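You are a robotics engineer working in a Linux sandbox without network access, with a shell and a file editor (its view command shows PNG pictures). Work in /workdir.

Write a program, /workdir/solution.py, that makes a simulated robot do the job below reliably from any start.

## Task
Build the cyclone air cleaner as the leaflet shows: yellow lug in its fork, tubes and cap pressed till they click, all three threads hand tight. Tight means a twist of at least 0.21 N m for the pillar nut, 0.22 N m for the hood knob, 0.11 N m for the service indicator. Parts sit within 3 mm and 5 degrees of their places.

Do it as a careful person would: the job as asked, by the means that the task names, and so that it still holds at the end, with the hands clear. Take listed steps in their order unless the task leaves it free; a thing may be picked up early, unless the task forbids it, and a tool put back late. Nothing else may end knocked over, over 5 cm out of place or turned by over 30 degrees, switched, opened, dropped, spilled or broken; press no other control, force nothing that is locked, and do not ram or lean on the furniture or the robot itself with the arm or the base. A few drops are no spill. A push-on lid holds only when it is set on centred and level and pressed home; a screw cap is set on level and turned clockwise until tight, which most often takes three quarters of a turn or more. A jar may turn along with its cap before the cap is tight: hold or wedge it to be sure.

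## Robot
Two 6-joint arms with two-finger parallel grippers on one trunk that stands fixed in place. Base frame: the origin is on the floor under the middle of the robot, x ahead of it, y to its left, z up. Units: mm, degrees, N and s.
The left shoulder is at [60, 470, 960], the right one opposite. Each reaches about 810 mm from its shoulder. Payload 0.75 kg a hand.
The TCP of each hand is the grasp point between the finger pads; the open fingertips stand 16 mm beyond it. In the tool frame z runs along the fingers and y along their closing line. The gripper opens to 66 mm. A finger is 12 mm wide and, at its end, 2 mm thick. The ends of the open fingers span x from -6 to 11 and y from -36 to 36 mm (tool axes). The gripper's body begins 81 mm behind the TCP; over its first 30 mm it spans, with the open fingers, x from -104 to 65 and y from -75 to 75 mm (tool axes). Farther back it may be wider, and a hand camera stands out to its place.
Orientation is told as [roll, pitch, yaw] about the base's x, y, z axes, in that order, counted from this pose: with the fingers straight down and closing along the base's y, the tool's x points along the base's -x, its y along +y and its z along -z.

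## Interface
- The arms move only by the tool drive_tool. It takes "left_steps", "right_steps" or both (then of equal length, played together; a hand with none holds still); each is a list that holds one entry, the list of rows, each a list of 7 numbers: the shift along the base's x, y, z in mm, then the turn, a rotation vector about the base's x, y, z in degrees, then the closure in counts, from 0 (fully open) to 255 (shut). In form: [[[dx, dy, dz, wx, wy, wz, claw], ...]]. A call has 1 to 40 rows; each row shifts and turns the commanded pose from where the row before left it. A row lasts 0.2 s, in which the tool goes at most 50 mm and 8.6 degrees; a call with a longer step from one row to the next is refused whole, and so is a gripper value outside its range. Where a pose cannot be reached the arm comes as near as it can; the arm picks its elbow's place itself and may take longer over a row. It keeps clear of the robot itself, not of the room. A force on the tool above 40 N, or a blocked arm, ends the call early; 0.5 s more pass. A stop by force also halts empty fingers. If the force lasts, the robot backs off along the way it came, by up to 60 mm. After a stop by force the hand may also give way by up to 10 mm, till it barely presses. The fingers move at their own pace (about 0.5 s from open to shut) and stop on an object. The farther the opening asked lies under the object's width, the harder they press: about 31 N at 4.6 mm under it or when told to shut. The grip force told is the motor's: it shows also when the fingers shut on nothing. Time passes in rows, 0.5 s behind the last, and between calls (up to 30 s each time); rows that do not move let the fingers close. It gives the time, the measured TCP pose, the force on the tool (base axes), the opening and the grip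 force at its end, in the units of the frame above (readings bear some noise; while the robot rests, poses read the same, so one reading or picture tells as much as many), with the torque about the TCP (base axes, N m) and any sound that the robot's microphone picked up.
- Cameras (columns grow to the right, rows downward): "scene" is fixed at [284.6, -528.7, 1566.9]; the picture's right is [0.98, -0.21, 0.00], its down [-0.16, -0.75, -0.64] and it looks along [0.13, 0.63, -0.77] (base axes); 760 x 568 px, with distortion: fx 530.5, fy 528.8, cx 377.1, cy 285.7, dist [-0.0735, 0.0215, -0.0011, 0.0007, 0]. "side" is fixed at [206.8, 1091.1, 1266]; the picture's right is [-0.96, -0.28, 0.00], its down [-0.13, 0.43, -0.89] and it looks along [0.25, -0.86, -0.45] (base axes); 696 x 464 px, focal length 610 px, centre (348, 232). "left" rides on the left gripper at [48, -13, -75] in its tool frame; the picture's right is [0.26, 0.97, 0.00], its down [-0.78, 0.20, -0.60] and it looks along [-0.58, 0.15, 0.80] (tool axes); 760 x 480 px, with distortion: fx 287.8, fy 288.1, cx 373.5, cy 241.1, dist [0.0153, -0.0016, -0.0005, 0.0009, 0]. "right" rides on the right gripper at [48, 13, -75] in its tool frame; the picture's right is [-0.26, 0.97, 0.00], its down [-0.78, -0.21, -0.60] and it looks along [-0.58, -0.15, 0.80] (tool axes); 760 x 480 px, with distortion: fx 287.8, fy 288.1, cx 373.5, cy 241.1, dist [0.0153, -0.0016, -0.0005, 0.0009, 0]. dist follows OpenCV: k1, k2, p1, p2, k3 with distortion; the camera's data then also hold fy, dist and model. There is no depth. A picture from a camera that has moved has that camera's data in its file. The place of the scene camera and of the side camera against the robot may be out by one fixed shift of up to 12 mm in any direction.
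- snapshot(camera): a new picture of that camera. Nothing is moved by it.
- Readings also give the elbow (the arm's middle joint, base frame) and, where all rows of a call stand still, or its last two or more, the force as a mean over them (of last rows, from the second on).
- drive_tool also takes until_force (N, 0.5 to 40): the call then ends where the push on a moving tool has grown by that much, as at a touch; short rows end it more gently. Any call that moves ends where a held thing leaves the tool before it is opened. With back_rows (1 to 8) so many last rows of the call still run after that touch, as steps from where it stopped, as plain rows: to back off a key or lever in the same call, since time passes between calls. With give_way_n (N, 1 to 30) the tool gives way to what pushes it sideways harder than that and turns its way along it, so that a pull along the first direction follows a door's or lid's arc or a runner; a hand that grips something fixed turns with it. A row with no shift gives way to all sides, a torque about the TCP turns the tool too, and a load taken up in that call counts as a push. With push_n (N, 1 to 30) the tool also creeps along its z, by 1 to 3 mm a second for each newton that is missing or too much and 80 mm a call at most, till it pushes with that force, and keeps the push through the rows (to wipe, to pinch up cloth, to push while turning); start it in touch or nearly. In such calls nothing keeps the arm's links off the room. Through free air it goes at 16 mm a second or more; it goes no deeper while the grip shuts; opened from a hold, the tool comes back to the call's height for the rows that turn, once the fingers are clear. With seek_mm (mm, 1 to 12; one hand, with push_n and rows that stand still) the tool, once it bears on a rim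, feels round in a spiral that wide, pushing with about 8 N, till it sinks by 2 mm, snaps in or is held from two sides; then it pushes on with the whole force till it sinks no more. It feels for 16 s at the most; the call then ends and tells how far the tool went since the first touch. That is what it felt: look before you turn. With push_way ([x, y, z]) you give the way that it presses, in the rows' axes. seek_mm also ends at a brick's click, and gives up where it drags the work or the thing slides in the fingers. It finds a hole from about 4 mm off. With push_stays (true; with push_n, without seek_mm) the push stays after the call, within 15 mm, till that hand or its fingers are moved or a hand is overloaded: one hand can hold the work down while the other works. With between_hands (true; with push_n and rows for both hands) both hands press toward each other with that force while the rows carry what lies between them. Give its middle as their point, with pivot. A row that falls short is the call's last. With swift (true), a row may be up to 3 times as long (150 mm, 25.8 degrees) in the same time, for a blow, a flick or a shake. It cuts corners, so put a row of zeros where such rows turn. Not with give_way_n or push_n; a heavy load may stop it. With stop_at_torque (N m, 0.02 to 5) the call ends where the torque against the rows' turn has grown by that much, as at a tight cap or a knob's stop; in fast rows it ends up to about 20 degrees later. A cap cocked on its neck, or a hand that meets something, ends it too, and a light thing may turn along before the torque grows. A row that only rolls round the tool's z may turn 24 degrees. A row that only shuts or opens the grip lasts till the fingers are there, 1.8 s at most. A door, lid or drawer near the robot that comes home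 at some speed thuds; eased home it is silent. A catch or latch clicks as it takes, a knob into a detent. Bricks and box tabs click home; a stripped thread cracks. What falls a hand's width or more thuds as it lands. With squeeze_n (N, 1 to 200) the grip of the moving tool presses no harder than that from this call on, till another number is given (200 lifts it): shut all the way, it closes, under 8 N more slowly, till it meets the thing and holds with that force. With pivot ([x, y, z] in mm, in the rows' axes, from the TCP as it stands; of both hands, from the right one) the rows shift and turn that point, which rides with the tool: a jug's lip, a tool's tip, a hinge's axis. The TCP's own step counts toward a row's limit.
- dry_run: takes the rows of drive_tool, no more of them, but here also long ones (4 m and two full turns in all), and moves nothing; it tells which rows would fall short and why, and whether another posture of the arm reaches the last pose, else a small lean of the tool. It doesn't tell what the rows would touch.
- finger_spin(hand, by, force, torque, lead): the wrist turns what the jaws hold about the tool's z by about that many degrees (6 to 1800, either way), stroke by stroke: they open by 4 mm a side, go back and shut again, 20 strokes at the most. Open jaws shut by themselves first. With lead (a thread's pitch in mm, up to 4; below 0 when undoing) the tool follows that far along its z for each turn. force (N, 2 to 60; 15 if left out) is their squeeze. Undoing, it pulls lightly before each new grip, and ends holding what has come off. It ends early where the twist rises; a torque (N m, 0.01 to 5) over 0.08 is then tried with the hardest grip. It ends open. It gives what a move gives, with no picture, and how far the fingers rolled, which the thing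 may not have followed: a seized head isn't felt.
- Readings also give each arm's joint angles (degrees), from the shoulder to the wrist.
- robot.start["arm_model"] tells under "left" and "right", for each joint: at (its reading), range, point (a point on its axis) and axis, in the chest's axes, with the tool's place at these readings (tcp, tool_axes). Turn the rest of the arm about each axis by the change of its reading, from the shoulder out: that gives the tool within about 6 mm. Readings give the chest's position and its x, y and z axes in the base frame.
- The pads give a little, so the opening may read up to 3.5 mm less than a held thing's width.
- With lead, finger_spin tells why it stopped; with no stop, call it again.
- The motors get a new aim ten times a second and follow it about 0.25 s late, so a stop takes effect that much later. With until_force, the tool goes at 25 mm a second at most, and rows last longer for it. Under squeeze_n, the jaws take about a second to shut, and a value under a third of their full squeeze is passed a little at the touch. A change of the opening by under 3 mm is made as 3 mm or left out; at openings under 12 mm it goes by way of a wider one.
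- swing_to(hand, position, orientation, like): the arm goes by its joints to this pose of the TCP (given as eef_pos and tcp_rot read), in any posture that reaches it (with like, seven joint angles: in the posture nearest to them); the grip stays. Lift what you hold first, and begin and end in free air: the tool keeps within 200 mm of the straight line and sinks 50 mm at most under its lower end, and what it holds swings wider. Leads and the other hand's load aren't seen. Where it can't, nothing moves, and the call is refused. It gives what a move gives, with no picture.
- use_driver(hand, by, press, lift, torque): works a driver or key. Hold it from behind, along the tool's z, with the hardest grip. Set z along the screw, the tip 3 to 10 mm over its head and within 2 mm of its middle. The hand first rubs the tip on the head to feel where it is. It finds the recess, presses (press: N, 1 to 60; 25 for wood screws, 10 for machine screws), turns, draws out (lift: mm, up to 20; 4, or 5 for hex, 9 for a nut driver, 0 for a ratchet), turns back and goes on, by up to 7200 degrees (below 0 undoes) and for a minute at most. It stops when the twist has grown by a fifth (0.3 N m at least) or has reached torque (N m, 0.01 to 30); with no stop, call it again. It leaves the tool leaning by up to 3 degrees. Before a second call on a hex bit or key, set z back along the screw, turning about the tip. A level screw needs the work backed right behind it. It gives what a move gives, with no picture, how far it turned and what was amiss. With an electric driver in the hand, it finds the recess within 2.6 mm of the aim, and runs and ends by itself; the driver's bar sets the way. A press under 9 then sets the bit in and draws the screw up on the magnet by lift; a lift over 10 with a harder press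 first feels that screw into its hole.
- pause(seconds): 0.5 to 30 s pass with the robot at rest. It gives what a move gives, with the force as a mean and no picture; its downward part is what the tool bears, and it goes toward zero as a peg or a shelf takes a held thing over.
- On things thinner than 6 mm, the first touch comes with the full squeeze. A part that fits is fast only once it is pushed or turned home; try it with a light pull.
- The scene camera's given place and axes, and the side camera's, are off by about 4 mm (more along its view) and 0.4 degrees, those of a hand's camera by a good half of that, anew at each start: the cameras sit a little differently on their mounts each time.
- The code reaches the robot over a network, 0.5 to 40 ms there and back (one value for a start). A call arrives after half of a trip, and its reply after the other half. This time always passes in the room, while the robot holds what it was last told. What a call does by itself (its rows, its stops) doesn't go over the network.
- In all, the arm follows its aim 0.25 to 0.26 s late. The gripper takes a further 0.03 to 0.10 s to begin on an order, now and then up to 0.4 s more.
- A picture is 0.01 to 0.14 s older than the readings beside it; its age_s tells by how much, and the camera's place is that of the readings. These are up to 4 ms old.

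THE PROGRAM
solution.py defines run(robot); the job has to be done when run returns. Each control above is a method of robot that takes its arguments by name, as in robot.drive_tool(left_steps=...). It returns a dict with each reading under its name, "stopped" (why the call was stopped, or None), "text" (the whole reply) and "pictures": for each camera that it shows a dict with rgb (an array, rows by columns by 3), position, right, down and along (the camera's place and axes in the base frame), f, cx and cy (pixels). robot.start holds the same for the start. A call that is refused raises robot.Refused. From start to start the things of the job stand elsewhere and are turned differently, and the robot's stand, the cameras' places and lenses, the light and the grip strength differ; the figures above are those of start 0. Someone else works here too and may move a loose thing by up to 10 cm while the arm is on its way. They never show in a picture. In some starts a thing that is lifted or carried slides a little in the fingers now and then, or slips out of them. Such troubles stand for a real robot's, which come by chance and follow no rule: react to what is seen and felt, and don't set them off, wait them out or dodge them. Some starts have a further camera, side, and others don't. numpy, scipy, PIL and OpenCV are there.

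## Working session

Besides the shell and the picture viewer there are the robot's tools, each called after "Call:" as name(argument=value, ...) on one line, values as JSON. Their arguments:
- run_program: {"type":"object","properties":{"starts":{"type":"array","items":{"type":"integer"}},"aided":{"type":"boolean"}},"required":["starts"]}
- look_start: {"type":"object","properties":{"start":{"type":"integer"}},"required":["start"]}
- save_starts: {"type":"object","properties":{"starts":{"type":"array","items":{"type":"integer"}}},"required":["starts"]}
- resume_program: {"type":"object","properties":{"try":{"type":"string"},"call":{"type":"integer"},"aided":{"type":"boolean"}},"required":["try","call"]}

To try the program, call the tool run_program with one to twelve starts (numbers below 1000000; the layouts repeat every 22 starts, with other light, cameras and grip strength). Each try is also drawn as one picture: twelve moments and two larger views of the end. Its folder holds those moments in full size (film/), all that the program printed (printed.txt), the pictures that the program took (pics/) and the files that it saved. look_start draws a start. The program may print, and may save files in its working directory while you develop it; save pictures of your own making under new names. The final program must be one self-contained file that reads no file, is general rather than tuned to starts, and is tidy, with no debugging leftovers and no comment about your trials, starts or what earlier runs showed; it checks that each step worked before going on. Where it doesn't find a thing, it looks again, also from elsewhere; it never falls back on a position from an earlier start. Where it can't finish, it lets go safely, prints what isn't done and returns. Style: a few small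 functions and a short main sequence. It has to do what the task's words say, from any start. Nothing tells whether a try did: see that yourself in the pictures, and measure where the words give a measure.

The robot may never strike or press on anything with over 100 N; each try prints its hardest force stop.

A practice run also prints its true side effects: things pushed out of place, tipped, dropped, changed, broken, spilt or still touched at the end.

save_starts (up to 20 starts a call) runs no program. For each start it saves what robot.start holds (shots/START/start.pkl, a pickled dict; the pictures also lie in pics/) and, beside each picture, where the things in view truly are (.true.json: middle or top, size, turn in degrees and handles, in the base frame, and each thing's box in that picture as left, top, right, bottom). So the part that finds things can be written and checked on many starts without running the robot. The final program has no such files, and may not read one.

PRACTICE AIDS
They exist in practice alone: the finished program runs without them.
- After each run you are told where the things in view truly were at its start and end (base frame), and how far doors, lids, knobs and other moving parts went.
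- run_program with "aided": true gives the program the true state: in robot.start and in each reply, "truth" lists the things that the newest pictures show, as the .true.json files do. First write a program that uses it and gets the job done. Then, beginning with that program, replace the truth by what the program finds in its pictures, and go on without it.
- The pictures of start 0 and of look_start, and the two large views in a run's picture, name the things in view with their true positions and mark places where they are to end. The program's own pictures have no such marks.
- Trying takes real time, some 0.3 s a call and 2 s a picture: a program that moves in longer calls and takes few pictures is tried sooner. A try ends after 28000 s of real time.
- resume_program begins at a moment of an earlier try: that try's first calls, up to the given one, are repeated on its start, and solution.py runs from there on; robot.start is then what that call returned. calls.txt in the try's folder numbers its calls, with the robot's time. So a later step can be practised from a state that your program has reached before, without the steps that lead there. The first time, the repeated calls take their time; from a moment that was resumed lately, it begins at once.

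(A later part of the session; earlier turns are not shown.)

Call:
run_program(starts=[60,61,62,63,64,66,67,68,69,70,76,87], aided=true)

```text
start 60: the program ran to its end; ended at 1719 s after 1400 calls; force stops 0; side effects: none; picture: runs/050_start60/film.png
truly, at the start (base frame, mm): cleaner canister middle [621.0, 259.0, 794.0], turned 73.0 degrees; safety element middle [456.0, 319.0, 769.0], turned -27.0 degrees; main element middle [383.0, 678.0, 782.0], turned 115.0 degrees; sealing washer middle [426.0, -150.0, 760.0], turned -89.0 degrees; cyclone head middle [679.0, 624.0, 786.0], turned 21.0 degrees; rain hood middle [593.0, -18.0, 758.0], turned 173.0 degrees; pillar nut middle [625.0, -166.0, 751.0], turned -82.0 degrees; hood knob middle [366.0, -183.0, 769.0], turned 147.0 degrees; service indicator middle [475.0, -242.0, 754.0], turned 71.0 degrees; transit cap middle [550.0, -155.0, 747.0], turned -90.0 degrees; swirl tube middle [418.0, 171.0, 752.0], turned -92.0 degrees; swirl tube middle [335.0, 112.0, 752.0], turned 25.0 degrees; swirl tube middle [570.0, -212.0, 752.0], turned -155.0 degrees; swirl tube middle [396.0, 246.0, 752.0], turned 89.0 degrees; swirl tube middle [363.0, 321.0, 752.0], turned -137.0 degrees; swirl tube middle [622.0, -224.0, 752.0], turned -108.0 degrees
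truly, at the end (base frame, mm): cleaner canister middle [539.0, 311.0, 794.0], turned 73.0 degrees; safety element middle [536.0, 311.0, 777.0], turned -21.0 degrees; main element middle [536.0, 312.0, 790.0], turned 62.0 degrees; sealing washer middle [536.0, 312.0, 834.0], turned 59.0 degrees; cyclone head middle [542.0, 311.0, 864.0], turned 73.0 degrees; rain hood middle [537.0, 311.0, 914.0], turned -73.0 degrees; pillar nut middle [536.0, 312.0, 890.0], turned 79.0 degrees; hood knob middle [536.0, 312.0, 943.0], turned 13.0 degrees; service indicator middle [503.0, 204.0, 799.0], turned -128.0 degrees; transit cap middle [568.0, 417.0, 798.0], turned -122.0 degrees; swirl tube middle [551.0, 357.0, 877.0], turned 109.0 degrees; swirl tube middle [505.0, 347.0, 877.0], turned 114.0 degrees; swirl tube middle [569.0, 277.0, 877.0], turned -82.0 degrees; swirl tube middle [491.0, 302.0, 877.0], turned -87.0 degrees; swirl tube middle [523.0, 267.0, 877.0], turned -86.0 degrees; swirl tube middle [583.0, 322.0, 877.0], turned -34.0 degrees
Trouble: the cap missed its seat.
Trouble: the head slipped out of the fingers.
Trouble: the tube slipped out of the fingers.
DONE

start 61: the program ran to its end; ended at 1633 s after 1338 calls; force stops 1, the hardest at 40 N; side effects: none; picture: runs/050_start61/film.png
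truly, at the start (base frame, mm): cleaner canister middle [532.0, 265.0, 794.0], turned -89.0 degrees; safety element middle [363.0, 316.0, 769.0], turned 3.0 degrees; main element middle [336.0, 607.0, 782.0], turned -118.0 degrees; sealing washer middle [333.0, -150.0, 768.0], turned -90.0 degrees; cyclone head middle [605.0, 543.0, 786.0], turned -169.0 degrees; rain hood middle [560.0, -47.0, 758.0], turned -90.0 degrees; pillar nut middle [281.0, -101.0, 751.0], turned 156.0 degrees; hood knob middle [385.0, -317.0, 766.0], turned 95.0 degrees; service indicator middle [479.0, -305.0, 754.0], turned -124.0 degrees; transit cap middle [367.0, -320.0, 747.0], turned 138.0 degrees; swirl tube middle [355.0, 224.0, 752.0], turned -109.0 degrees; swirl tube middle [532.0, -211.0, 752.0], turned -120.0 degrees; swirl tube middle [452.0, -204.0, 752.0], turned 8.0 degrees; swirl tube middle [301.0, 58.0, 752.0], turned 79.0 degrees; swirl tube middle [655.0, 119.0, 752.0], turned -119.0 degrees; swirl tube middle [286.0, -265.0, 752.0], turned 149.0 degrees
truly, at the end (base frame, mm): cleaner canister middle [471.0, 326.0, 794.0], turned -92.0 degrees; safety element middle [473.0, 326.0, 777.0], turned -7.0 degrees; main element middle [474.0, 326.0, 790.0], turned 180.0 degrees; sealing washer middle [474.0, 326.0, 834.0], turned 57.0 degrees; cyclone head middle [469.0, 325.0, 864.0], turned -93.0 degrees; rain hood middle [474.0, 325.0, 914.0], turned 22.0 degrees; pillar nut middle [474.0, 325.0, 890.0], turned 47.0 degrees; hood knob middle [474.0, 325.0, 943.0], turned 149.0 degrees; service indicator middle [478.0, 438.0, 799.0], turned 66.0 degrees; transit cap middle [470.0, 215.0, 798.0], turned 77.0 degrees; swirl tube middle [513.0, 299.0, 877.0],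 turned -71.0 degrees; swirl tube middle [435.0, 350.0, 877.0], turned 173.0 degrees; swirl tube middle [432.0, 303.0, 877.0], turned -138.0 degrees; swirl tube middle [516.0, 346.0, 877.0], turned 79.0 degrees; swirl tube middle [472.0, 278.0, 877.0], turned -91.0 degrees; swirl tube middle [477.0, 371.0, 877.0], turned 120.0 degrees
Trouble: the washer slipped out of the fingers.
DONE

start 62: the program ran to its end; ended at 1624 s after 1380 calls; force stops 0; side effects: none; picture: runs/050_start62/film.png
truly, at the start (base frame, mm): cleaner canister middle [604.0, 131.0, 794.0], turned 76.0 degrees; safety element middle [386.0, 254.0, 769.0], turned 74.0 degrees; main element middle [431.0, 470.0, 782.0], turned 94.0 degrees; sealing washer middle [434.0, -307.0, 760.0], turned -92.0 degrees; cyclone head middle [603.0, 413.0, 786.0], turned -101.0 degrees; rain hood middle [612.0, -177.0, 758.0], turned -88.0 degrees; pillar nut middle [559.0, -368.0, 751.0], turned -170.0 degrees; hood knob middle [623.0, -309.0, 751.0], turned 138.0 degrees; service indicator middle [367.0, -44.0, 754.0], turned 75.0 degrees; transit cap middle [577.0, -306.0, 747.0], turned 11.0 degrees; swirl tube middle [349.0, 70.0, 752.0], turned -159.0 degrees; swirl tube middle [392.0, -386.0, 752.0], turned -152.0 degrees; swirl tube middle [368.0, 142.0, 752.0], turned 56.0 degrees; swirl tube middle [422.0, 108.0, 752.0], turned 102.0 degrees; swirl tube middle [330.0, -239.0, 753.0], turned 168.0 degrees; swirl tube middle [456.0, -389.0, 753.0], turned 3.0 degrees
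truly, at the end (base frame, mm): cleaner canister middle [483.0, 192.0, 794.0], turned 68.0 degrees; safety element middle [480.0, 193.0, 777.0], turned 71.0 degrees; main element middle [481.0, 193.0, 790.0], turned 63.0 degrees; sealing washer middle [481.0, 193.0, 834.0], turned 67.0 degrees; cyclone head middle [485.0, 190.0, 864.0], turned 68.0 degrees; rain hood middle [480.0, 192.0, 914.0], turned -82.0 degrees; pillar nut middle [480.0, 193.0, 890.0], turned -24.0 degrees; hood knob middle [480.0, 193.0, 943.0], turned -35.0 degrees; service indicator middle [437.0, 88.0, 799.0], turned -174.0 degrees; transit cap middle [521.0, 295.0, 798.0], turned 22.0 degrees; swirl tube middle [527.0, 199.0, 877.0], turned 91.0 degrees; swirl tube middle [434.0, 186.0, 877.0], turned -150.0 degrees; swirl tube middle [463.0, 149.0, 877.0], turned -109.0 degrees; swirl tube middle [510.0, 155.0, 877.0], turned -109.0 degrees; swirl tube middle [498.0, 236.0, 877.0], turned 55.0 degrees; swirl tube middle [451.0, 229.0, 877.0], turned 133.0 degrees
DONE

start 63: the program ran to its end; ended at 1658 s after 1404 calls; force stops 0; side effects: none; picture: runs/050_start63/film.png
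truly, at the start (base frame, mm): cleaner canister middle [541.0, 172.0, 794.0], turned 1.0 degrees; safety element middle [383.0, 315.0, 769.0], turned 134.0 degrees; main element middle [510.0, 560.0, 782.0], turned -169.0 degrees; sealing washer middle [383.0, -250.0, 768.0], turned -98.0 degrees; cyclone head middle [550.0, 395.0, 786.0], turned -81.0 degrees; rain hood middle [615.0, -165.0, 758.0], turned -90.0 degrees; pillar nut middle [476.0, -360.0, 760.0], turned -71.0 degrees; hood knob middle [517.0, -32.0, 751.0], turned 78.0 degrees; service indicator middle [422.0, -398.0, 754.0], turned -54.0 degrees; transit cap middle [565.0, -295.0, 747.0], turned 11.0 degrees; swirl tube middle [411.0, 14.0, 752.0], turned -67.0 degrees; swirl tube middle [328.0, 178.0, 752.0], turned 41.0 degrees; swirl tube middle [561.0, -387.0, 752.0], turned -145.0 degrees; swirl tube middle [615.0, -368.0, 752.0], turned 94.0 degrees; swirl tube middle [614.0, -38.0, 753.0], turned 154.0 degrees; swirl tube middle [502.0, -88.0, 752.0], turned -5.0 degrees
truly, at the end (base frame, mm): cleaner canister middle [451.0, 202.0, 794.0], turned -1.0 degrees; safety element middle [451.0, 204.0, 777.0], turned 132.0 degrees; main element middle [451.0, 204.0, 790.0], turned 149.0 degrees; sealing washer middle [451.0, 204.0, 834.0], turned -22.0 degrees; cyclone head middle [451.0, 199.0, 864.0], turned -1.0 degrees; rain hood middle [451.0, 204.0, 914.0], turned 123.0 degrees; pillar nut middle [451.0, 205.0, 890.0], turned -19.0 degrees; hood knob middle [451.0, 205.0, 943.0], turned -89.0 degrees; service indicator middle [338.0, 206.0, 799.0], turned -107.0 degrees; transit cap middle [561.0, 203.0, 798.0], turned 41.0 degrees; swirl tube middle [498.0, 203.0, 877.0], turned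 82.0 degrees; swirl tube middle [474.0, 163.0, 877.0], turned -105.0 degrees; swirl tube middle [404.0, 205.0, 877.0], turned -148.0 degrees; swirl tube middle [429.0, 245.0, 877.0], turned 134.0 degrees; swirl tube middle [476.0, 244.0, 877.0], turned 46.0 degrees; swirl tube middle [427.0, 164.0, 877.0], turned -19.0 degrees
DONE

start 64: the program ran to its end; ended at 2030 s after 1657 calls; force stops 0; side effects: none; picture: runs/050_start64/film.png
truly, at the start (base frame, mm): cleaner canister middle [528.0, 198.0, 794.0], turned -91.0 degrees; safety element middle [421.0, 389.0, 769.0], turned -99.0 degrees; main element middle [345.0, 563.0, 782.0], turned 130.0 degrees; sealing washer middle [333.0, -150.0, 768.0], turned -90.0 degrees; cyclone head middle [533.0, 568.0, 786.0], turned -151.0 degrees; rain hood middle [565.0, -65.0, 758.0], turned -90.0 degrees; pillar nut middle [348.0, 82.0, 751.0], turned -20.0 degrees; hood knob middle [276.0, 23.0, 751.0], turned 135.0 degrees; service indicator middle [267.0, -175.0, 754.0], turned 92.0 degrees; transit cap middle [481.0, -263.0, 747.0], turned 177.0 degrees; swirl tube middle [369.0, -273.0, 752.0], turned 81.0 degrees; swirl tube middle [450.0, 17.0, 752.0], turned 180.0 degrees; swirl tube middle [399.0, -153.0, 773.0], turned -117.0 degrees; swirl tube middle [582.0, -199.0, 752.0], turned 30.0 degrees; swirl tube middle [455.0, -62.0, 752.0], turned -14.0 degrees; swirl tube middle [314.0, 214.0, 753.0], turned 131.0 degrees
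truly, at the end (base frame, mm): cleaner canister middle [474.0, 239.0, 794.0], turned -95.0 degrees; safety element middle [477.0, 239.0, 777.0], turned -120.0 degrees; main element middle [477.0, 239.0, 790.0], turned 76.0 degrees; sealing washer middle [477.0, 239.0, 834.0], turned -94.0 degrees; cyclone head middle [471.0, 239.0, 864.0], turned -96.0 degrees; rain hood middle [477.0, 238.0, 914.0], turned -51.0 degrees; pillar nut middle [477.0, 239.0, 890.0], turned 69.0 degrees; hood knob middle [477.0, 239.0, 943.0], turned -138.0 degrees; service indicator middle [488.0, 351.0, 799.0], turned 130.0 degrees; transit cap middle [467.0, 129.0, 798.0], turned 79.0 degrees; swirl tube middle [481.0, 285.0, 877.0], turned 118.0 degrees; swirl tube middle [433.0, 219.0, 877.0], turned -144.0 degrees; swirl tube middle [471.0, 192.0, 877.0], turned -9.0 degrees; swirl tube middle [438.0, 266.0, 877.0], turned 155.0 degrees; swirl tube middle [519.0, 258.0, 877.0], turned 90.0 degrees; swirl tube middle [514.0, 211.0, 877.0], turned -139.0 degrees
Trouble: the indicator slipped out of the fingers.
Trouble: the washer does not go in.
DONE

start 66: the program ran to its end; ended at 1804 s after 1468 calls; force stops 0; side effects: none; picture: runs/050_start66/film.png
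truly, at the start (base frame, mm): cleaner canister middle [602.0, 262.0, 794.0], turned 57.0 degrees; safety element middle [514.0, 507.0, 769.0], turned -169.0 degrees; main element middle [487.0, 630.0, 782.0], turned 91.0 degrees; sealing washer middle [394.0, -118.0, 765.0], turned -81.0 degrees; cyclone head middle [647.0, 532.0, 786.0], turned -97.0 degrees; rain hood middle [607.0, -1.0, 758.0], turned -87.0 degrees; pillar nut middle [621.0, -179.0, 751.0], turned -130.0 degrees; hood knob middle [505.0, -251.0, 751.0], turned 6.0 degrees; service indicator middle [330.0, -194.0, 754.0], turned 91.0 degrees; transit cap middle [397.0, -257.0, 747.0], turned 86.0 degrees; swirl tube middle [346.0, 214.0, 752.0], turned -68.0 degrees; swirl tube middle [409.0, 343.0, 752.0], turned -57.0 degrees; swirl tube middle [366.0, 115.0, 752.0], turned 45.0 degrees; swirl tube middle [346.0, 328.0, 752.0], turned -101.0 degrees; swirl tube middle [422.0, 235.0, 753.0], turned 178.0 degrees; swirl tube middle [394.0, 286.0, 753.0], turned 44.0 degrees
truly, at the end (base frame, mm): cleaner canister middle [519.0, 275.0, 794.0], turned 51.0 degrees; safety element middle [517.0, 277.0, 777.0], turned 161.0 degrees; main element middle [517.0, 277.0, 790.0], turned 39.0 degrees; sealing washer middle [517.0, 277.0, 834.0], turned 117.0 degrees; cyclone head middle [520.0, 273.0, 864.0], turned 52.0 degrees; rain hood middle [517.0, 276.0, 914.0], turned 41.0 degrees; pillar nut middle [516.0, 277.0, 890.0], turned 104.0 degrees; hood knob middle [516.0, 277.0, 943.0], turned 126.0 degrees; service indicator middle [445.0, 189.0, 799.0], turned -121.0 degrees; transit cap middle [585.0, 363.0, 798.0], turned 126.0 degrees; swirl tube middle [499.0, 320.0, 877.0], turned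 112.0 degrees; swirl tube middle [563.0, 270.0, 877.0], turned 95.0 degrees; swirl tube middle [487.0, 239.0, 877.0], turned -95.0 degrees; swirl tube middle [470.0, 283.0, 877.0], turned -77.0 degrees; swirl tube middle [545.0, 313.0, 877.0], turned 50.0 degrees; swirl tube middle [534.0, 233.0, 877.0], turned -135.0 degrees
Trouble: the tube does not go in.
DONE

start 67: the program ran to its end; ended at 1877 s after 1518 calls; force stops 0; side effects: none; picture: runs/050_start67/film.png
truly, at the start (base frame, mm): cleaner canister middle [533.0, 202.0, 794.0], turned -91.0 degrees; safety element middle [373.0, 519.0, 769.0], turned -161.0 degrees; main element middle [372.0, 235.0, 782.0], turned 96.0 degrees; sealing washer middle [423.0, -190.0, 760.0], turned -67.0 degrees; cyclone head middle [639.0, 550.0, 786.0], turned -129.0 degrees; rain hood middle [615.0, -65.0, 758.0], turned -90.0 degrees; pillar nut middle [419.0, 118.0, 752.0], turned -92.0 degrees; hood knob middle [522.0, -271.0, 751.0], turned 170.0 degrees; service indicator middle [319.0, 38.0, 754.0], turned 4.0 degrees; transit cap middle [641.0, -218.0, 747.0], turned -35.0 degrees; swirl tube middle [322.0, -82.0, 752.0], turned -177.0 degrees; swirl tube middle [501.0, -37.0, 753.0], turned 158.0 degrees; swirl tube middle [320.0, -10.0, 752.0], turned -135.0 degrees; swirl tube middle [645.0, 92.0, 753.0], turned -59.0 degrees; swirl tube middle [432.0, -297.0, 753.0], turned 130.0 degrees; swirl tube middle [333.0, -274.0, 753.0], turned 75.0 degrees
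truly, at the end (base frame, mm): cleaner canister middle [500.0, 337.0, 794.0], turned -92.0 degrees; safety element middle [503.0, 336.0, 777.0], turned 176.0 degrees; main element middle [503.0, 336.0, 790.0], turned 125.0 degrees; sealing washer middle [503.0, 336.0, 834.0], turned -109.0 degrees; cyclone head middle [498.0, 337.0, 864.0], turned -93.0 degrees; rain hood middle [503.0, 336.0, 914.0], turned 43.0 degrees; pillar nut middle [503.0, 336.0, 890.0], turned -23.0 degrees; hood knob middle [503.0, 336.0, 943.0], turned -102.0 degrees; service indicator middle [507.0, 449.0, 799.0], turned 94.0 degrees; transit cap middle [498.0, 227.0, 798.0], turned -45.0 degrees; swirl tube middle [545.0, 358.0, 877.0], turned 90.0 degrees; swirl tube middle [501.0, 289.0, 877.0], turned -126.0 degrees; swirl tube middle [543.0, 311.0, 877.0], turned -81.0 degrees; swirl tube middle [506.0, 383.0, 877.0], turned 120.0 degrees; swirl tube middle [464.0, 362.0, 877.0], turned 142.0 degrees; swirl tube middle [462.0, 315.0, 877.0], turned -131.0 degrees
Trouble: the tube does not go in.
DONE

start 68: the program ran to its end; ended at 4207 s after 2587 calls; force stops 2, the hardest at 52 N; side effects: cy pillar on the floor; picture: runs/050_start68/film.png
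truly, at the start (base frame, mm): cleaner canister middle [577.0, 213.0, 794.0], turned 169.0 degrees; safety element middle [336.0, 285.0, 769.0], turned 165.0 degrees; main element middle [412.0, 495.0, 782.0], turned -103.0 degrees; sealing washer middle [383.0, -150.0, 768.0], turned -90.0 degrees; cyclone head middle [614.0, 479.0, 786.0], turned -64.0 degrees; rain hood middle [615.0, -65.0, 758.0], turned -90.0 degrees; pillar nut middle [331.0, -132.0, 750.0], turned -142.0 degrees; hood knob middle [505.0, -313.0, 758.0], turned -3.0 degrees; service indicator middle [382.0, -38.0, 773.0], turned -66.0 degrees; transit cap middle [535.0, -337.0, 747.0], turned -175.0 degrees; swirl tube middle [479.0, 63.0, 752.0], turned 59.0 degrees; swirl tube middle [326.0, -21.0, 752.0], turned 44.0 degrees; swirl tube middle [617.0, -187.0, 752.0], turned -119.0 degrees; swirl tube middle [591.0, 76.0, 752.0], turned -2.0 degrees; swirl tube middle [312.0, -245.0, 752.0], turned 138.0 degrees; swirl tube middle [382.0, 144.0, 753.0], turned 107.0 degrees
truly, at the end (base frame, mm): cleaner canister middle [376.0, 441.0, 794.0], turned -151.0 degrees; safety element middle [377.0, 438.0, 777.0], turned 168.0 degrees; main element middle [377.0, 438.0, 790.0], turned -95.0 degrees; sealing washer middle [377.0, 438.0, 834.0], turned 112.0 degrees; cyclone head middle [614.0, 479.0, 786.0], turned -64.0 degrees; rain hood middle [615.0, -65.0, 758.0], turned -90.0 degrees; pillar nut middle [158.0, -291.0, 11.0], turned -167.0 degrees; hood knob middle [499.0, -308.0, 751.0], turned -10.0 degrees; service indicator middle [477.0, 492.0, 799.0], turned 2.0 degrees; transit cap middle [281.0, 386.0, 798.0], turned 24.0 degrees; swirl tube middle [479.0, 63.0, 752.0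], turned 59.0 degrees; swirl tube middle [326.0, -21.0, 752.0], turned 44.0 degrees; swirl tube middle [617.0, -187.0, 752.0], turned -119.0 degrees; swirl tube middle [591.0, 76.0, 752.0], turned -2.0 degrees; swirl tube middle [312.0, -245.0, 752.0], turned 138.0 degrees; swirl tube middle [382.0, 144.0, 753.0], turned 107.0 degrees
Trouble: the nut slipped out of the fingers.
Trouble: the nut is nowhere to be seen.
Trouble: the nut slipped out of the fingers.
Trouble: the nut can't be picked up.
Trouble: the nut is nowhere to be seen.
Trouble: the nut is nowhere to be seen.
Trouble: the nut is nowhere to be seen.
NOT DONE nut
GAVE UP

start 69: the program ran to its end; ended at 1577 s after 1308 calls; force stops 0; side effects: none; picture: runs/050_start69/film.png
truly, at the start (base frame, mm): cleaner canister middle [621.0, 195.0, 794.0], turned -88.0 degrees; safety element middle [453.0, 316.0, 769.0], turned -60.0 degrees; main element middle [441.0, 619.0, 782.0], turned 173.0 degrees; sealing washer middle [446.0, -90.0, 760.0], turned -74.0 degrees; cyclone head middle [636.0, 464.0, 786.0], turned 85.0 degrees; rain hood middle [665.0, -65.0, 758.0], turned -90.0 degrees; pillar nut middle [502.0, -293.0, 751.0], turned 2.0 degrees; hood knob middle [580.0, -301.0, 751.0], turned 72.0 degrees; service indicator middle [497.0, -153.0, 773.0], turned -13.0 degrees; transit cap middle [659.0, -220.0, 747.0], turned 31.0 degrees; swirl tube middle [374.0, 18.0, 752.0], turned -142.0 degrees; swirl tube middle [434.0, 189.0, 752.0], turned -104.0 degrees; swirl tube middle [422.0, 127.0, 752.0], turned 45.0 degrees; swirl tube middle [369.0, 86.0, 752.0], turned 67.0 degrees; swirl tube middle [582.0, -5.0, 752.0], turned -5.0 degrees; swirl tube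 middle [479.0, 134.0, 753.0], turned -114.0 degrees
truly, at the end (base frame, mm): cleaner canister middle [506.0, 259.0, 794.0], turned -92.0 degrees; safety element middle [509.0, 260.0, 777.0], turned -61.0 degrees; main element middle [508.0, 260.0, 790.0], turned 138.0 degrees; sealing washer middle [509.0, 259.0, 834.0], turned 11.0 degrees; cyclone head middle [505.0, 259.0, 864.0], turned -92.0 degrees; rain hood middle [510.0, 259.0, 914.0], turned 46.0 degrees; pillar nut middle [509.0, 259.0, 890.0], turned 103.0 degrees; hood knob middle [509.0, 259.0, 943.0], turned 2.0 degrees; service indicator middle [512.0, 372.0, 799.0], turned -105.0 degrees; transit cap middle [506.0, 149.0, 798.0], turned 98.0 degrees; swirl tube middle [511.0, 306.0, 877.0], turned 55.0 degrees; swirl tube middle [551.0, 281.0, 877.0], turned 91.0 degrees; swirl tube middle [468.0, 237.0, 877.0], turned -109.0 degrees; swirl tube middle [508.0, 212.0, 877.0], turned -101.0 degrees; swirl tube middle [470.0, 284.0, 877.0], turned -69.0 degrees; swirl tube middle [549.0, 234.0, 877.0], turned -145.0 degrees
DONE

start 70: the program ran to its end; ended at 1482 s after 1240 calls; force stops 1, the hardest at 40 N; side effects: none; picture: runs/050_start70/film.png
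truly, at the start (base frame, mm): cleaner canister middle [556.0, 197.0, 794.0], turned 135.0 degrees; safety element middle [363.0, 512.0, 769.0], turned -33.0 degrees; main element middle [427.0, 665.0, 782.0], turned -97.0 degrees; sealing washer middle [383.0, -150.0, 768.0], turned -90.0 degrees; cyclone head middle [638.0, 475.0, 786.0], turned 167.0 degrees; rain hood middle [615.0, -65.0, 758.0], turned -90.0 degrees; pillar nut middle [329.0, -300.0, 749.0], turned -92.0 degrees; hood knob middle [616.0, -298.0, 758.0], turned -88.0 degrees; service indicator middle [317.0, -160.0, 754.0], turned 178.0 degrees; transit cap middle [565.0, -291.0, 747.0], turned 11.0 degrees; swirl tube middle [512.0, -166.0, 752.0], turned -26.0 degrees; swirl tube middle [385.0, -93.0, 773.0], turned -112.0 degrees; swirl tube middle [310.0, 218.0, 752.0], turned -177.0 degrees; swirl tube middle [352.0, 278.0, 752.0], turned -115.0 degrees; swirl tube middle [315.0, 142.0, 753.0], turned 27.0 degrees; swirl tube middle [644.0, -185.0, 753.0], turned -101.0 degrees
truly, at the end (base frame, mm): cleaner canister middle [497.0, 345.0, 794.0], turned 136.0 degrees; safety element middle [496.0, 343.0, 777.0], turned -59.0 degrees; main element middle [496.0, 343.0, 790.0], turned -142.0 degrees; cyclone head middle [500.0, 346.0, 864.0], turned 136.0 degrees; rain hood middle [496.0, 342.0, 914.0], turned 63.0 degrees; pillar nut middle [495.0, 342.0, 890.0], turned -34.0 degrees; hood knob middle [495.0, 342.0, 943.0], turned -104.0 degrees; service indicator middle [577.0, 264.0, 799.0], turned -108.0 degrees; transit cap middle [416.0, 419.0, 798.0], turned 169.0 degrees; swirl tube middle [451.0, 330.0, 877.0], turned 138.0 degrees; swirl tube middle [542.0, 355.0, 877.0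], turned 177.0 degrees; swirl tube middle [530.0, 310.0, 877.0], turned -82.0 degrees; swirl tube middle [508.0, 388.0, 877.0], turned 111.0 degrees; swirl tube middle [485.0, 297.0, 877.0], turned -132.0 degrees; swirl tube middle [463.0, 375.0, 877.0], turned 139.0 degrees
DONE

start 76: the program ran to its end; ended at 2244 s after 1789 calls; force stops 0; side effects: none; picture: runs/050_start76/film.png
truly, at the start (base frame, mm): cleaner canister middle [586.0, 238.0, 794.0], turned -174.0 degrees; safety element middle [374.0, 327.0, 769.0], turned -119.0 degrees; main element middle [397.0, 464.0, 782.0], turned -18.0 degrees; sealing washer middle [396.0, -191.0, 760.0], turned -79.0 degrees; cyclone head middle [612.0, 484.0, 786.0], turned -163.0 degrees; rain hood middle [623.0, 23.0, 758.0], turned -66.0 degrees; pillar nut middle [399.0, 142.0, 751.0], turned 119.0 degrees; hood knob middle [411.0, -20.0, 769.0], turned 117.0 degrees; service indicator middle [330.0, -246.0, 754.0], turned 92.0 degrees; transit cap middle [642.0, -147.0, 747.0], turned -171.0 degrees; swirl tube middle [324.0, -40.0, 752.0], turned -143.0 degrees; swirl tube middle [311.0, 44.0, 752.0], turned -175.0 degrees; swirl tube middle [426.0, 74.0, 752.0], turned -16.0 degrees; swirl tube middle [503.0, -313.0, 752.0], turned -75.0 degrees; swirl tube middle [370.0, 195.0, 752.0], turned 162.0 degrees; swirl tube middle [379.0, -279.0, 753.0], turned -163.0 degrees
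truly, at the end (base frame, mm): cleaner canister middle [452.0, 275.0, 794.0], turned -176.0 degrees; safety element middle [452.0, 272.0, 777.0], turned -127.0 degrees; main element middle [451.0, 271.0, 790.0], turned -48.0 degrees; sealing washer middle [452.0, 272.0, 834.0], turned -130.0 degrees; cyclone head middle [452.0, 277.0, 864.0], turned -176.0 degrees; rain hood middle [452.0, 272.0, 914.0], turned -120.0 degrees; pillar nut middle [452.0, 272.0, 890.0], turned -7.0 degrees; hood knob middle [452.0, 272.0, 943.0], turned -114.0 degrees; service indicator middle [565.0, 279.0, 799.0], turned 58.0 degrees; transit cap middle [342.0, 265.0, 798.0], turned -117.0 degrees; swirl tube middle [432.0, 230.0, 877.0], turned -105.0 degrees; swirl tube middle [473.0, 315.0, 877.0], turned -38.0 degrees; swirl tube middle [479.0, 233.0, 877.0], turned -104.0 degrees; swirl tube middle [406.0, 269.0, 877.0], turned -130.0 degrees; swirl tube middle [500.0, 276.0, 877.0], turned 77.0 degrees; swirl tube middle [426.0, 311.0, 877.0], turned -137.0 degrees
Trouble: the nut slipped out of the fingers.
Trouble: the indicator does not go in.
Trouble: the tube slipped out of the fingers.
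DONE

start 87: the program ran to its end; ended at 1600 s after 1329 calls; force stops 0; side effects: none; picture: runs/050_start87/film.png
truly, at the start (base frame, mm): cleaner canister middle [537.0, 200.0, 794.0], turned -90.0 degrees; safety element middle [406.0, 331.0, 769.0], turned -144.0 degrees; main element middle [395.0, 472.0, 782.0], turned -31.0 degrees; sealing washer middle [397.0, -183.0, 760.0], turned -120.0 degrees; cyclone head middle [573.0, 490.0, 786.0], turned 105.0 degrees; rain hood middle [604.0, -69.0, 758.0], turned -91.0 degrees; pillar nut middle [514.0, -283.0, 751.0], turned -8.0 degrees; hood knob middle [453.0, -186.0, 769.0], turned 9.0 degrees; service indicator middle [318.0, -37.0, 754.0], turned 101.0 degrees; transit cap middle [582.0, -204.0, 747.0], turned -74.0 degrees; swirl tube middle [333.0, 102.0, 752.0], turned 85.0 degrees; swirl tube middle [447.0, -301.0, 752.0], turned 93.0 degrees; swirl tube middle [331.0, -272.0, 752.0], turned -155.0 degrees; swirl tube middle [684.0, 96.0, 752.0], turned 113.0 degrees; swirl tube middle [320.0, 188.0, 752.0], turned -137.0 degrees; swirl tube middle [419.0, 146.0, 753.0], turned 170.0 degrees
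truly, at the end (base frame, mm): cleaner canister middle [482.0, 246.0, 794.0], turned -86.0 degrees; safety element middle [485.0, 246.0, 777.0], turned -133.0 degrees; main element middle [485.0, 246.0, 790.0], turned -56.0 degrees; sealing washer middle [485.0, 247.0, 834.0], turned -27.0 degrees; cyclone head middle [480.0, 246.0, 864.0], turned -87.0 degrees; rain hood middle [486.0, 246.0, 914.0], turned -148.0 degrees; pillar nut middle [485.0, 246.0, 890.0], turned 18.0 degrees; hood knob middle [485.0, 246.0, 943.0], turned 66.0 degrees; service indicator middle [477.0, 359.0, 799.0], turned 26.0 degrees; transit cap middle [493.0, 137.0, 798.0], turned -14.0 degrees; swirl tube middle [525.0, 272.0, 877.0], turned 87.0 degrees; swirl tube middle [444.0, 267.0, 877.0], turned -39.0 degrees; swirl tube middle [483.0, 293.0, 877.0], turned 119.0 degrees; swirl tube middle [488.0, 199.0, 877.0], turned -149.0 degrees; swirl tube middle [446.0, 220.0, 877.0], turned -116.0 degrees; swirl tube middle [527.0, 225.0, 877.0], turned 31.0 degrees
DONE
```

```bash
cd /workdir/dev; awk '/STEP nut/,0' ../runs/050_start68/trace.txt | sed 's/  */ /g; s/\[ /[/g; s/\.0\b//g' | head -44 | cut -c1-200
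```

```text
=== STEP nut 412 cpu 160
FETCH nut [339.8 -135.1 751.4] tilt 97 yaw 96.1 q 0.38 cost inf lean 0
PARK nut [339.8 -135.1 751.4] tilt 97 yaw 96.1 q 0.38 left cost 20.6 lean 120 skew 0 ends 0 [486.8 475.7 755.4] tilt 97
 #413 511s swing l p [324.1 -31.9 890.7] F [-2. 4. 0.] Mz -0.05 gap 65.7 
 #414 513s drive l 7 [2.2 -36.2 -84.2] p [327. -66.8 805.4] F [-2. 3. 0.] Mz -0.01 gap 65.7 
 #416 view 54
 hover q 0.45 [-0.1 0.8 -1.7] TRUE nut [331, -132, 750] yaw -142 tilt 97
 #417 515s drive l 1 [0. 0. 0.] p [327.3 -67.8 805.5] F [-2. 4. 1.] Mz -0.01 gap 42.2 
 #418 516s drive l 3 [-1.8 -8.1 -22.9] p [326.7 -76.5 783.2] F [-2. 4. 1.] Mz 0 gap 42.2 
 #419 518s drive l 3 [1.8 -10.9 -23.4] p [327.2 -86.4 760.8] F [-2. 4. 2.] Mz 0.03 gap 41.8 
 #420 519s drive l 1 [0. 0. 0.] p [327.4 -86.9 760.4] F [-2. 4. 2.] Mz 0 gap 29.3 {'squeeze_n': 200} 
 gap 29.3 grasp off [1.7 2.9 0. 0.1 0.2 -0.2]
 #421 520s drive l 6 [3.7 -3. 73. ] p [328.1 -88.1 811.3] F [1. -1. -3.] Mz 0.03 gap 29.6 
 #422 521s swing l p [328.2 -88.2 812.7] F [0. 0. -1.] Mz 0.04 gap 0 {'stopped': 'stopped (left hand): the held thing left the tool; the commanded pose is now the measured one', 'heard': 'thud', 'stop
 #423 522s drive l 1 [0. 0. 0.] p [328.2 -88.1 812.7] F [0. -0. 0.] Mz 0 gap 65.7 
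TROUBLE the nut slipped out of the fingers
 #424 523s swing l p [326.7 -86.3 851.3] F [0. -0. -2.] Mz -0.01 gap 65.7 
 #425 525s swing l p [263.3 522.1 1080.3] F [2. 0. 0.] Mz -0.03 gap 65.7 
 #426 527s swing r p [303.8 -163.6 969.1] F [-1. -3. 0.] Mz -0.02 gap 66.1 
 #428 view 55
 #429 531s swing r p [413.4 -216.9 939.4] F [-3. -1. -0.] Mz -0.03 gap 66.1 
 #431 view 56
 #432 535s swing r p [245.3 -63.9 939.9] F [0. -3. -0.] Mz 0.02 gap 66.1 
 #434 view 57
 #435 539s swing r p [260.9 -213.8 939.5] F [2. 2. 0.] Mz 0 gap 66.1 
 #437 view 58
SEARCH nut [336.9 -135.9 802.3] tilt 98.1 yaw 94.1 q 0.00 TRUE nut [158, -291, 11] yaw -167 tilt 97
 #438 568s swing r p [263.1 -516.6 1074.8] F [1. 0. -2.] Mz -0.03 gap 66.1 
 #439 571s swing l p [314. 673.8 950.5] F [-0. 1. 0.] Mz -0.04 gap 65.7 
 #441 view 59
 #442 575s swing l p [426.1 189.8 1092.9] F [-1. 2. -2.] Mz -0.05 gap 65.7 
 #444 view 60
 #445 578s swing l p [294.2 543.7 1072.6] F [2. 0. 1.] Mz -0.05 gap 65.7 
 #447 view 61
 #448 580s swing l p [459.3 474.9 1056. ] F [-3. 0. -1.] Mz -0.04 gap 65.7 
 #450 view 62
 #451 583s swing l p [223. 598.5 1130.5] F [1. 2. 2.] Mz 0 gap 65.7 
 #453 view 63
 #454 587s swing l p [267.1 221.2 1073.8] F [-0. 2. -1.] Mz 0.05 gap 65.7 
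 #456 view 64
 #457 590s swing l p [462.4 407.4 1012.9] F [3. 0. 1.] Mz -0.03 gap 65.7 
 #459 view 65
 #460 593s swing l p [550. 285.6 1040.7] F [-6. 1. -2.] Mz -0.01 gap 65.7 
 #462 view 66
```

```bash
cd /workdir/dev; wc -l src/*; cat final.py; cat src/10_geometry* src/20_shapes*
```

```text
  138 src/10_geometry.py
  146 src/20_shapes.py
  182 src/30_vision.py
  165 src/40_arm.py
   86 src/50_calibrate.py
  211 src/55_find.py
  270 src/60_bench.py
  191 src/70_plan.py
  117 src/75_handle.py
  143 src/77_fetch.py
  281 src/80_job.py
 1930 total
"""final.py: the self-contained program"""
import glob
s=''.join(l for f in sorted(glob.glob('/workdir/dev/src/*.py')) for l in open(f) if not l.rstrip().endswith('# DEV'))
while '\n\n\n\n' in s: s=s.replace('\n\n\n\n','\n\n\n')
compile(s,'solution.py','exec');open('/workdir/solution.py','w').write(s);L=s.split('\n');print(len(L),'lines, longest',max(map(len,L)))
"""Builds the cyclone air cleaner: survey the bench, then fetch, fit and check each part in the leaflet's order.

Lengths are in mm, angles in degrees, and poses are 4x4 matrices in the base frame.
"""
import itertools
from contextlib import contextmanager, suppress
from dataclasses import dataclass, field
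from functools import cache, cached_property

import cv2
import numpy as np
from numpy.linalg import inv, norm
from scipy.optimize import least_squares
from scipy.spatial.transform import Rotation

UP = np.array([0.0, 0.0, 1.0])


class Trouble(Exception):
    """A step did not go as it should."""


# ---------------------------------------------------------------- poses

def shift(x, y=None, z=None):
    """Translation by a vector or by three numbers; like the turns below, it takes arrays too."""
    v = np.asarray(x, float) if y is None else np.stack(np.broadcast_arrays(x, y, z), -1)
    pose = np.tile(np.eye(4), v.shape[:-1] + (1, 1))
    pose[..., :3, 3] = v
    return pose


def turn(axis, angle):
    a = np.radians(angle)
    i, j = {"x": (1, 2), "y": (2, 0), "z": (0, 1)}[axis]
    pose = np.tile(np.eye(4), np.shape(a) + (1, 1))
    pose[..., i, i] = pose[..., j, j] = np.cos(a)
    pose[..., j, i], pose[..., i, j] = np.sin(a), -np.sin(a)
    return pose


def twist(v):
    """The pose of three shifts and a rotation vector."""
    pose = shift(v[:3])
    pose[:3, :3] = cv2.Rodrigues(np.radians(np.array(v[3:], float)))[0]
    return pose


def between(a, b):
    """Shift and rotation vector, in base axes, that lead from pose a to pose b."""
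    return np.r_[b[:3, 3] - a[:3, 3], Rotation.from_matrix(b[:3, :3] @ a[:3, :3].T).as_rotvec(degrees=True)]


def moved(pose, step):
    """The pose after such a shift and turn."""
    return shift(pose[:3, 3]) @ twist(step) @ shift(-pose[:3, 3]) @ pose


def apply(pose, points):
    return np.asarray(points) @ np.swapaxes(pose[..., :3, :3], -1, -2) + pose[..., None, :3, 3]


def unit(v):
    return v / (norm(v, axis=-1, keepdims=True) + 1e-9)


def bearing(v):
    return np.degrees(np.arctan2(v[..., 1], v[..., 0]))


def tilt(pose):
    return np.degrees(np.arccos(np.clip(pose[..., 2, 2], -1, 1)))


def wrap(angle):
    return (angle + 180) % 360 - 180


def grid(*axes):
    """All combinations of the given values, one to a row."""
    return np.stack(np.meshgrid(*axes, indexing="ij"), -1).reshape(-1, len(axes)).astype(float)


# ---------------------------------------------------------------- kinematics (side is -1 for left, 1 for right)

DOWN = turn("y", 180)
UPPER_ARM, FOREARM, HAND = (59.55, 0, 300), 300, 199.8
PAD = np.array([3.6, 0, 11])
REACH = 597
JOINT_LOW, JOINT_HIGH = np.array([[-100, -40, 15, -150, -98, -164], [100, 68.5, 150, 150, 116, 164]])


def shoulder(side):
    return np.array([60.0, -470.0 * side, 960.0])


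def links(side, q):
    """Frames of the upper arm, the forearm, the wrist and the tool."""
    q = np.moveaxis(np.asarray(q, float), -1, 0)
    upper = shift(shoulder(side)) @ turn("z", side * q[0]) @ turn("y", q[1])
    fore = upper @ shift(UPPER_ARM) @ turn("y", q[2])
    wrist = fore @ shift(0, 0, FOREARM) @ turn("z", side * q[3]) @ turn("y", q[4])
    return upper, fore, wrist, wrist @ shift(0, 0, HAND) @ turn("z", side * q[5])


def forward(side, q):
    return links(side, q)[3]


def inverse(side, pose, bend=1, reach=REACH):
    """Joint angles for tool poses, with the wrist bent down (1) or up (-1), and whether the arm can take them."""
    wrist = pose[..., :3, 3] - HAND * pose[..., :3, 2] - shoulder(side)
    far, upper = norm(wrist, axis=-1), norm(UPPER_ARM)
    d = np.clip(far, 100, upper + FOREARM - 0.5)
    kink = np.arctan2(UPPER_ARM[0], UPPER_ARM[2])
    lift = np.arccos((upper ** 2 + d ** 2 - FOREARM ** 2) / (2 * upper * d))
    q2 = np.degrees(np.arctan2(norm(wrist[..., :2], axis=-1), wrist[..., 2]) - lift - kink)
    q3 = np.degrees(np.arccos((d ** 2 - upper ** 2 - FOREARM ** 2) / (2 * upper * FOREARM)) + kink)
    m = turn("y", -q2 - q3) @ turn("z", -bearing(wrist)) @ pose
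    q = np.stack([side * bearing(wrist), q2, q3, side * bearing(bend * m[..., :2, 2]), bend * tilt(m),
                  side * bearing(bend * m[..., 2, :2] * [-1, 1])], -1)
    return q, (far < reach) & ((q > JOINT_LOW) & (q < JOINT_HIGH)).all(-1) & (abs(q[..., 4]) > 14)


def jacobian(side, q):
    """Shift and turn of the tool for one degree of each joint."""
    upper, fore, wrist, tool = (frame[:3] for frame in links(side, q))
    axes = np.array([side * UP, upper[:, 1], fore[:, 1], side * fore[:, 2], wrist[:, 1], side * tool[:, 2]])
    levers = tool[:, 3] - np.array([frame[:, 3] for frame in (upper, upper, fore, wrist, wrist, wrist)])
    return np.vstack([np.radians(np.cross(axes, levers)).T, axes.T])


def outward(side, point, lean=0, roll=0, sway=0):
    """Tool pose at a point, the fingers leaning away from the shoulder and swaying sideways."""
    facing = turn("z", bearing(np.asarray(point) - shoulder(side)))
    return shift(point) @ facing @ turn("x", sway) @ turn("y", -lean) @ turn("z", roll) @ DOWN




# ---------------------------------------------------------------- shapes of the parts

GREEN, PALE, DARK, RED, YELLOW, BLUE, BEIGE, GREY, PLEATS, HOLE, BRASS = range(11)


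def drum(colour, low, high, radius, top=None, bore=0, at=(0, 0), half=(999, 999)):
    """A solid on a part's z axis: a cylinder or cone, which may be bored through or cut to a box."""
    top = top or radius
    return (*at, (low + high) / 2, *half, (high - low) / 2, (radius + top) / 2, (top - radius) / (high - low), bore, colour)


def block(colour, low, high, half, at=(0, 0), corner=0):
    return drum(colour, low, high, norm(half) - corner, at=at, half=half)


def hole(height, radius, at, depth=8):
    return drum(HOLE, height - depth, height + 0.05, radius, at=at)


SPINS = turn("z", np.arange(0, 360, 10))
TUBE_HOLES = apply(turn("z", np.arange(0, 360, 60)), [[46, 0, 0]])[:, 0, :2]
SHAPES = {name: np.array(solids, float) for name, solids in {
    "rack": [block(PALE, 0, 18, (65, 140)), *(hole(18, 11.5, at) for at in grid((-30, 30), (6, 58, 110))),
             hole(18, 15.6, (32, -50)), hole(18, 5.5, (32, -108)),
             drum(PALE, 18, 26, 7.5, at=(-32, -50)), drum(PALE, 26, 35, 3.5, at=(-32, -50))],
    "canister": [drum(DARK, 3, 84, 70, bore=65.5), drum(GREY, 3, 7.5, 65.5), drum(GREY, 7.5, 15, 18),
                 drum(GREY, 15, 108, 4), drum(BRASS, 3, 44.5, 11, bore=6, at=(-112.5, 0)),
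                 drum(DARK, 3, 61, 21, at=(110.5, 0)), hole(61, 17, (110.5, 0)), block(GREY, 0, 3, (140, 75), corner=6),
                 *(block(YELLOW, 66, 87, (2.5, 4.5), (x, -76.5)) for x in (-10.5, 10.5))],
    "head": [drum(DARK, 0, 48, 70), drum(DARK, 48, 92, 13, bore=4.5), block(YELLOW, 1, 17, (6, 5), (0, -75)),
             *(hole(48, 11, at) for at in TUBE_HOLES)],
    "main element": [drum(BEIGE, 0, 6, 52), drum(PLEATS, 6, 60, 51), drum(BEIGE, 60, 66, 52), drum(BEIGE, 66, 84, 17, bore=4.5)],
    "hood": [drum(RED, 0, 18, 82, 62), drum(RED, 18, 36, 18, bore=4.5)],
    "safety element": [drum(BLUE, 0, 5, 26), drum(GREY, 5, 53, 25.5), drum(BLUE, 53, 58, 26, bore=4.5)],
    "cap": [drum(BLUE, 0, 14.7, 24.3)],
    "nut": [drum(BRASS, 0, 18.5, 15, bore=4), drum(GREY, 18.5, 93, 3.5), drum(GREY, 93, 107, 3.9)],
    "indicator": [drum(BRASS, 0, 8.5, 4.5), drum(DARK, 8.5, 20.5, 13.5), drum(YELLOW, 20.5, 33.5, 12.7),
                  drum(RED, 33.5, 38.2, 12.7), drum(DARK, 38.2, 43.2, 13.5), drum(DARK, 43.2, 45.2, 13.5, 11.5),
                  drum(RED, 45.2, 47.2, 5)],
    "washer": [drum(RED, 0, 5, 15, bore=4.7)],
    "knob": [drum(DARK, 0, 18.5, 18), drum(DARK, 18.5, 21.5, 18, 15)],
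    "tube": [drum(PALE, 0, 1.3, 9.7, 11), drum(PALE, 1.3, 12, 11), drum(PALE, 12, 46, 13.5),
             hole(46, 10.3, (0, 0)), drum(HOLE, -0.05, 8, 8.2)],
}.items()}


def outside(solids, offsets):
    """How far points, given from each solid's middle, lie outside these solids."""
    half, (radius, slope, bore) = solids[:, 3:6], solids[:, 6:9].T
    beyond, r = abs(offsets) - half, np.hypot(offsets[..., 0], offsets[..., 1])
    wall = (r - radius - slope * offsets[..., 2]) / np.hypot(1, slope)
    return np.maximum.reduce([wall, np.where(bore > 0, bore - r, wall), *np.moveaxis(beyond, -1, 0)])


@dataclass(eq=False)
class Part:
    """A part, how well it was seen in its pose (zero if it is lost), and the tool poses that have failed to grip it."""
    kind: str
    pose: np.ndarray
    quality: float = 0.0
    misses: tuple = ()

    @property
    def solids(self):
        return SHAPES[self.kind]

    @cached_property
    def height(self):
        return (self.solids[:, 2] + self.solids[:, 5]).max()

    @cached_property
    def radius(self):
        return (norm(self.solids[:, :2], axis=1) + self.solids[:, 6] + abs(self.solids[:, 7]) * self.solids[:, 5]).max()

    @cached_property
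    def size(self):
        return np.hypot(self.radius, self.height / 2)

    @property
    def middle(self):
        return self.pose[:3, 3] + self.pose[:3, 2] * self.height / 2

    @property
    def rims(self):
        return self.outline(self.middle + 500)[0]

    @property
    def lowest(self):
        return self.rims[:, 2].min()

    def distance(self, points):
        local = (points - self.pose[:3, 3]) @ self.pose[:3, :3]
        gaps, void = outside(self.solids, local[..., None, :] - self.solids[:, :3]), self.solids[:, -1] == HOLE
        solid = gaps[..., ~void].min(-1)
        return np.maximum(solid, -gaps[..., void].min(-1)) if void.any() else solid

    def cast(self, eyes, rays):
        """How far each ray goes before it hits the part, and the colour there."""
        start = ((eyes - self.pose[:3, 3]) @ self.pose[:3, :3])[:, None] - self.solids[:, :3]
        way = (rays @ self.pose[:3, :3])[:, None] + 1e-7
        half, (radius, slope, bore, colour) = self.solids[:, 3:6], self.solids[:, 6:].T
        hits = [((-np.sign(way) * half - start) / way).max(-1)]
        for r, growth, sign in ((radius + slope * start[..., 2], slope * way[..., 2], -1), (bore, 0, 1)):
            a = (way[..., :2] ** 2).sum(-1) - growth ** 2
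            b = (way * start)[..., :2].sum(-1) - r * growth
            c = (start[..., :2] ** 2).sum(-1) - r ** 2
            hits.append((sign * np.sqrt(np.maximum(b * b - a * c, 0)) - b) / a)
        hits = np.array(hits)
        hits = np.where((outside(self.solids, start + hits[..., None] * way) < 0.01) & (hits > 0), hits, np.inf).min(0)
        return hits.min(1), colour[hits.argmin(1)]

    def outline(self, eye):
        """Points on the rims and flanks of the part as seen from the eye, and the outline's direction at each."""
        points, tangents = [], []
        eye = apply(inv(self.pose), eye)[0]
        pitch = 2 + self.size / 20
        for x, y, z, hx, hy, hz, radius, slope, bore, _ in self.solids:
            for r, dz in {(radius - slope * hz, -hz), (radius + slope * hz, hz), (bore, -hz), (bore, hz)}:
                if r > 0:
                    angle = np.linspace(0.1, 0.1 + 2 * np.pi, int(6 * r / pitch) + 9)
                    rim = np.c_[np.clip(r * np.cos(angle), -hx, hx), np.clip(r * np.sin(angle), -hy, hy), 0 * angle]
                    points.append(rim[1:] + [x, y, z + dz])
                    tangents.append(np.roll(rim[1:], -1, 0) - rim[:-1])
            sine = (radius + slope * (eye[2] - z)) / np.hypot(eye[0] - x, eye[1] - y)
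            if abs(sine) < 1 and radius < hx and hz > 1.2:
                for angle in np.arctan2(eye[1] - y, eye[0] - x) + np.arccos(sine) * np.array([-1, 1]):
                    out = np.array([np.cos(angle), np.sin(angle), 0])
                    along = np.linspace(-hz, hz, int(2 * hz / pitch) + 3)[1:-1, None]
                    points.append([x, y, z] + radius * out + along * (UP + slope * out))
                    tangents.append(0 * along + UP + slope * out)
        return apply(self.pose, np.vstack(points)), np.vstack(tangents) @ self.pose[:3, :3].T


def cast(parts, eyes, rays):
    """Distance to the first part on each ray and its colour; the bench's colour where there is none."""
    eyes, rays = np.broadcast_arrays(eyes, rays)
    depth, colour = np.full(len(rays), np.inf), np.full(len(rays), GREEN)
    for part in parts:
        k = np.flatnonzero(norm(np.cross(part.middle - eyes, rays), axis=1) < part.size)
        if len(k):
            far, shade = part.cast(eyes[k], rays[k])
            colour[k] = np.where(far < depth[k], shade, colour[k])
            depth[k] = np.minimum(far, depth[k])
    return depth, colour
```

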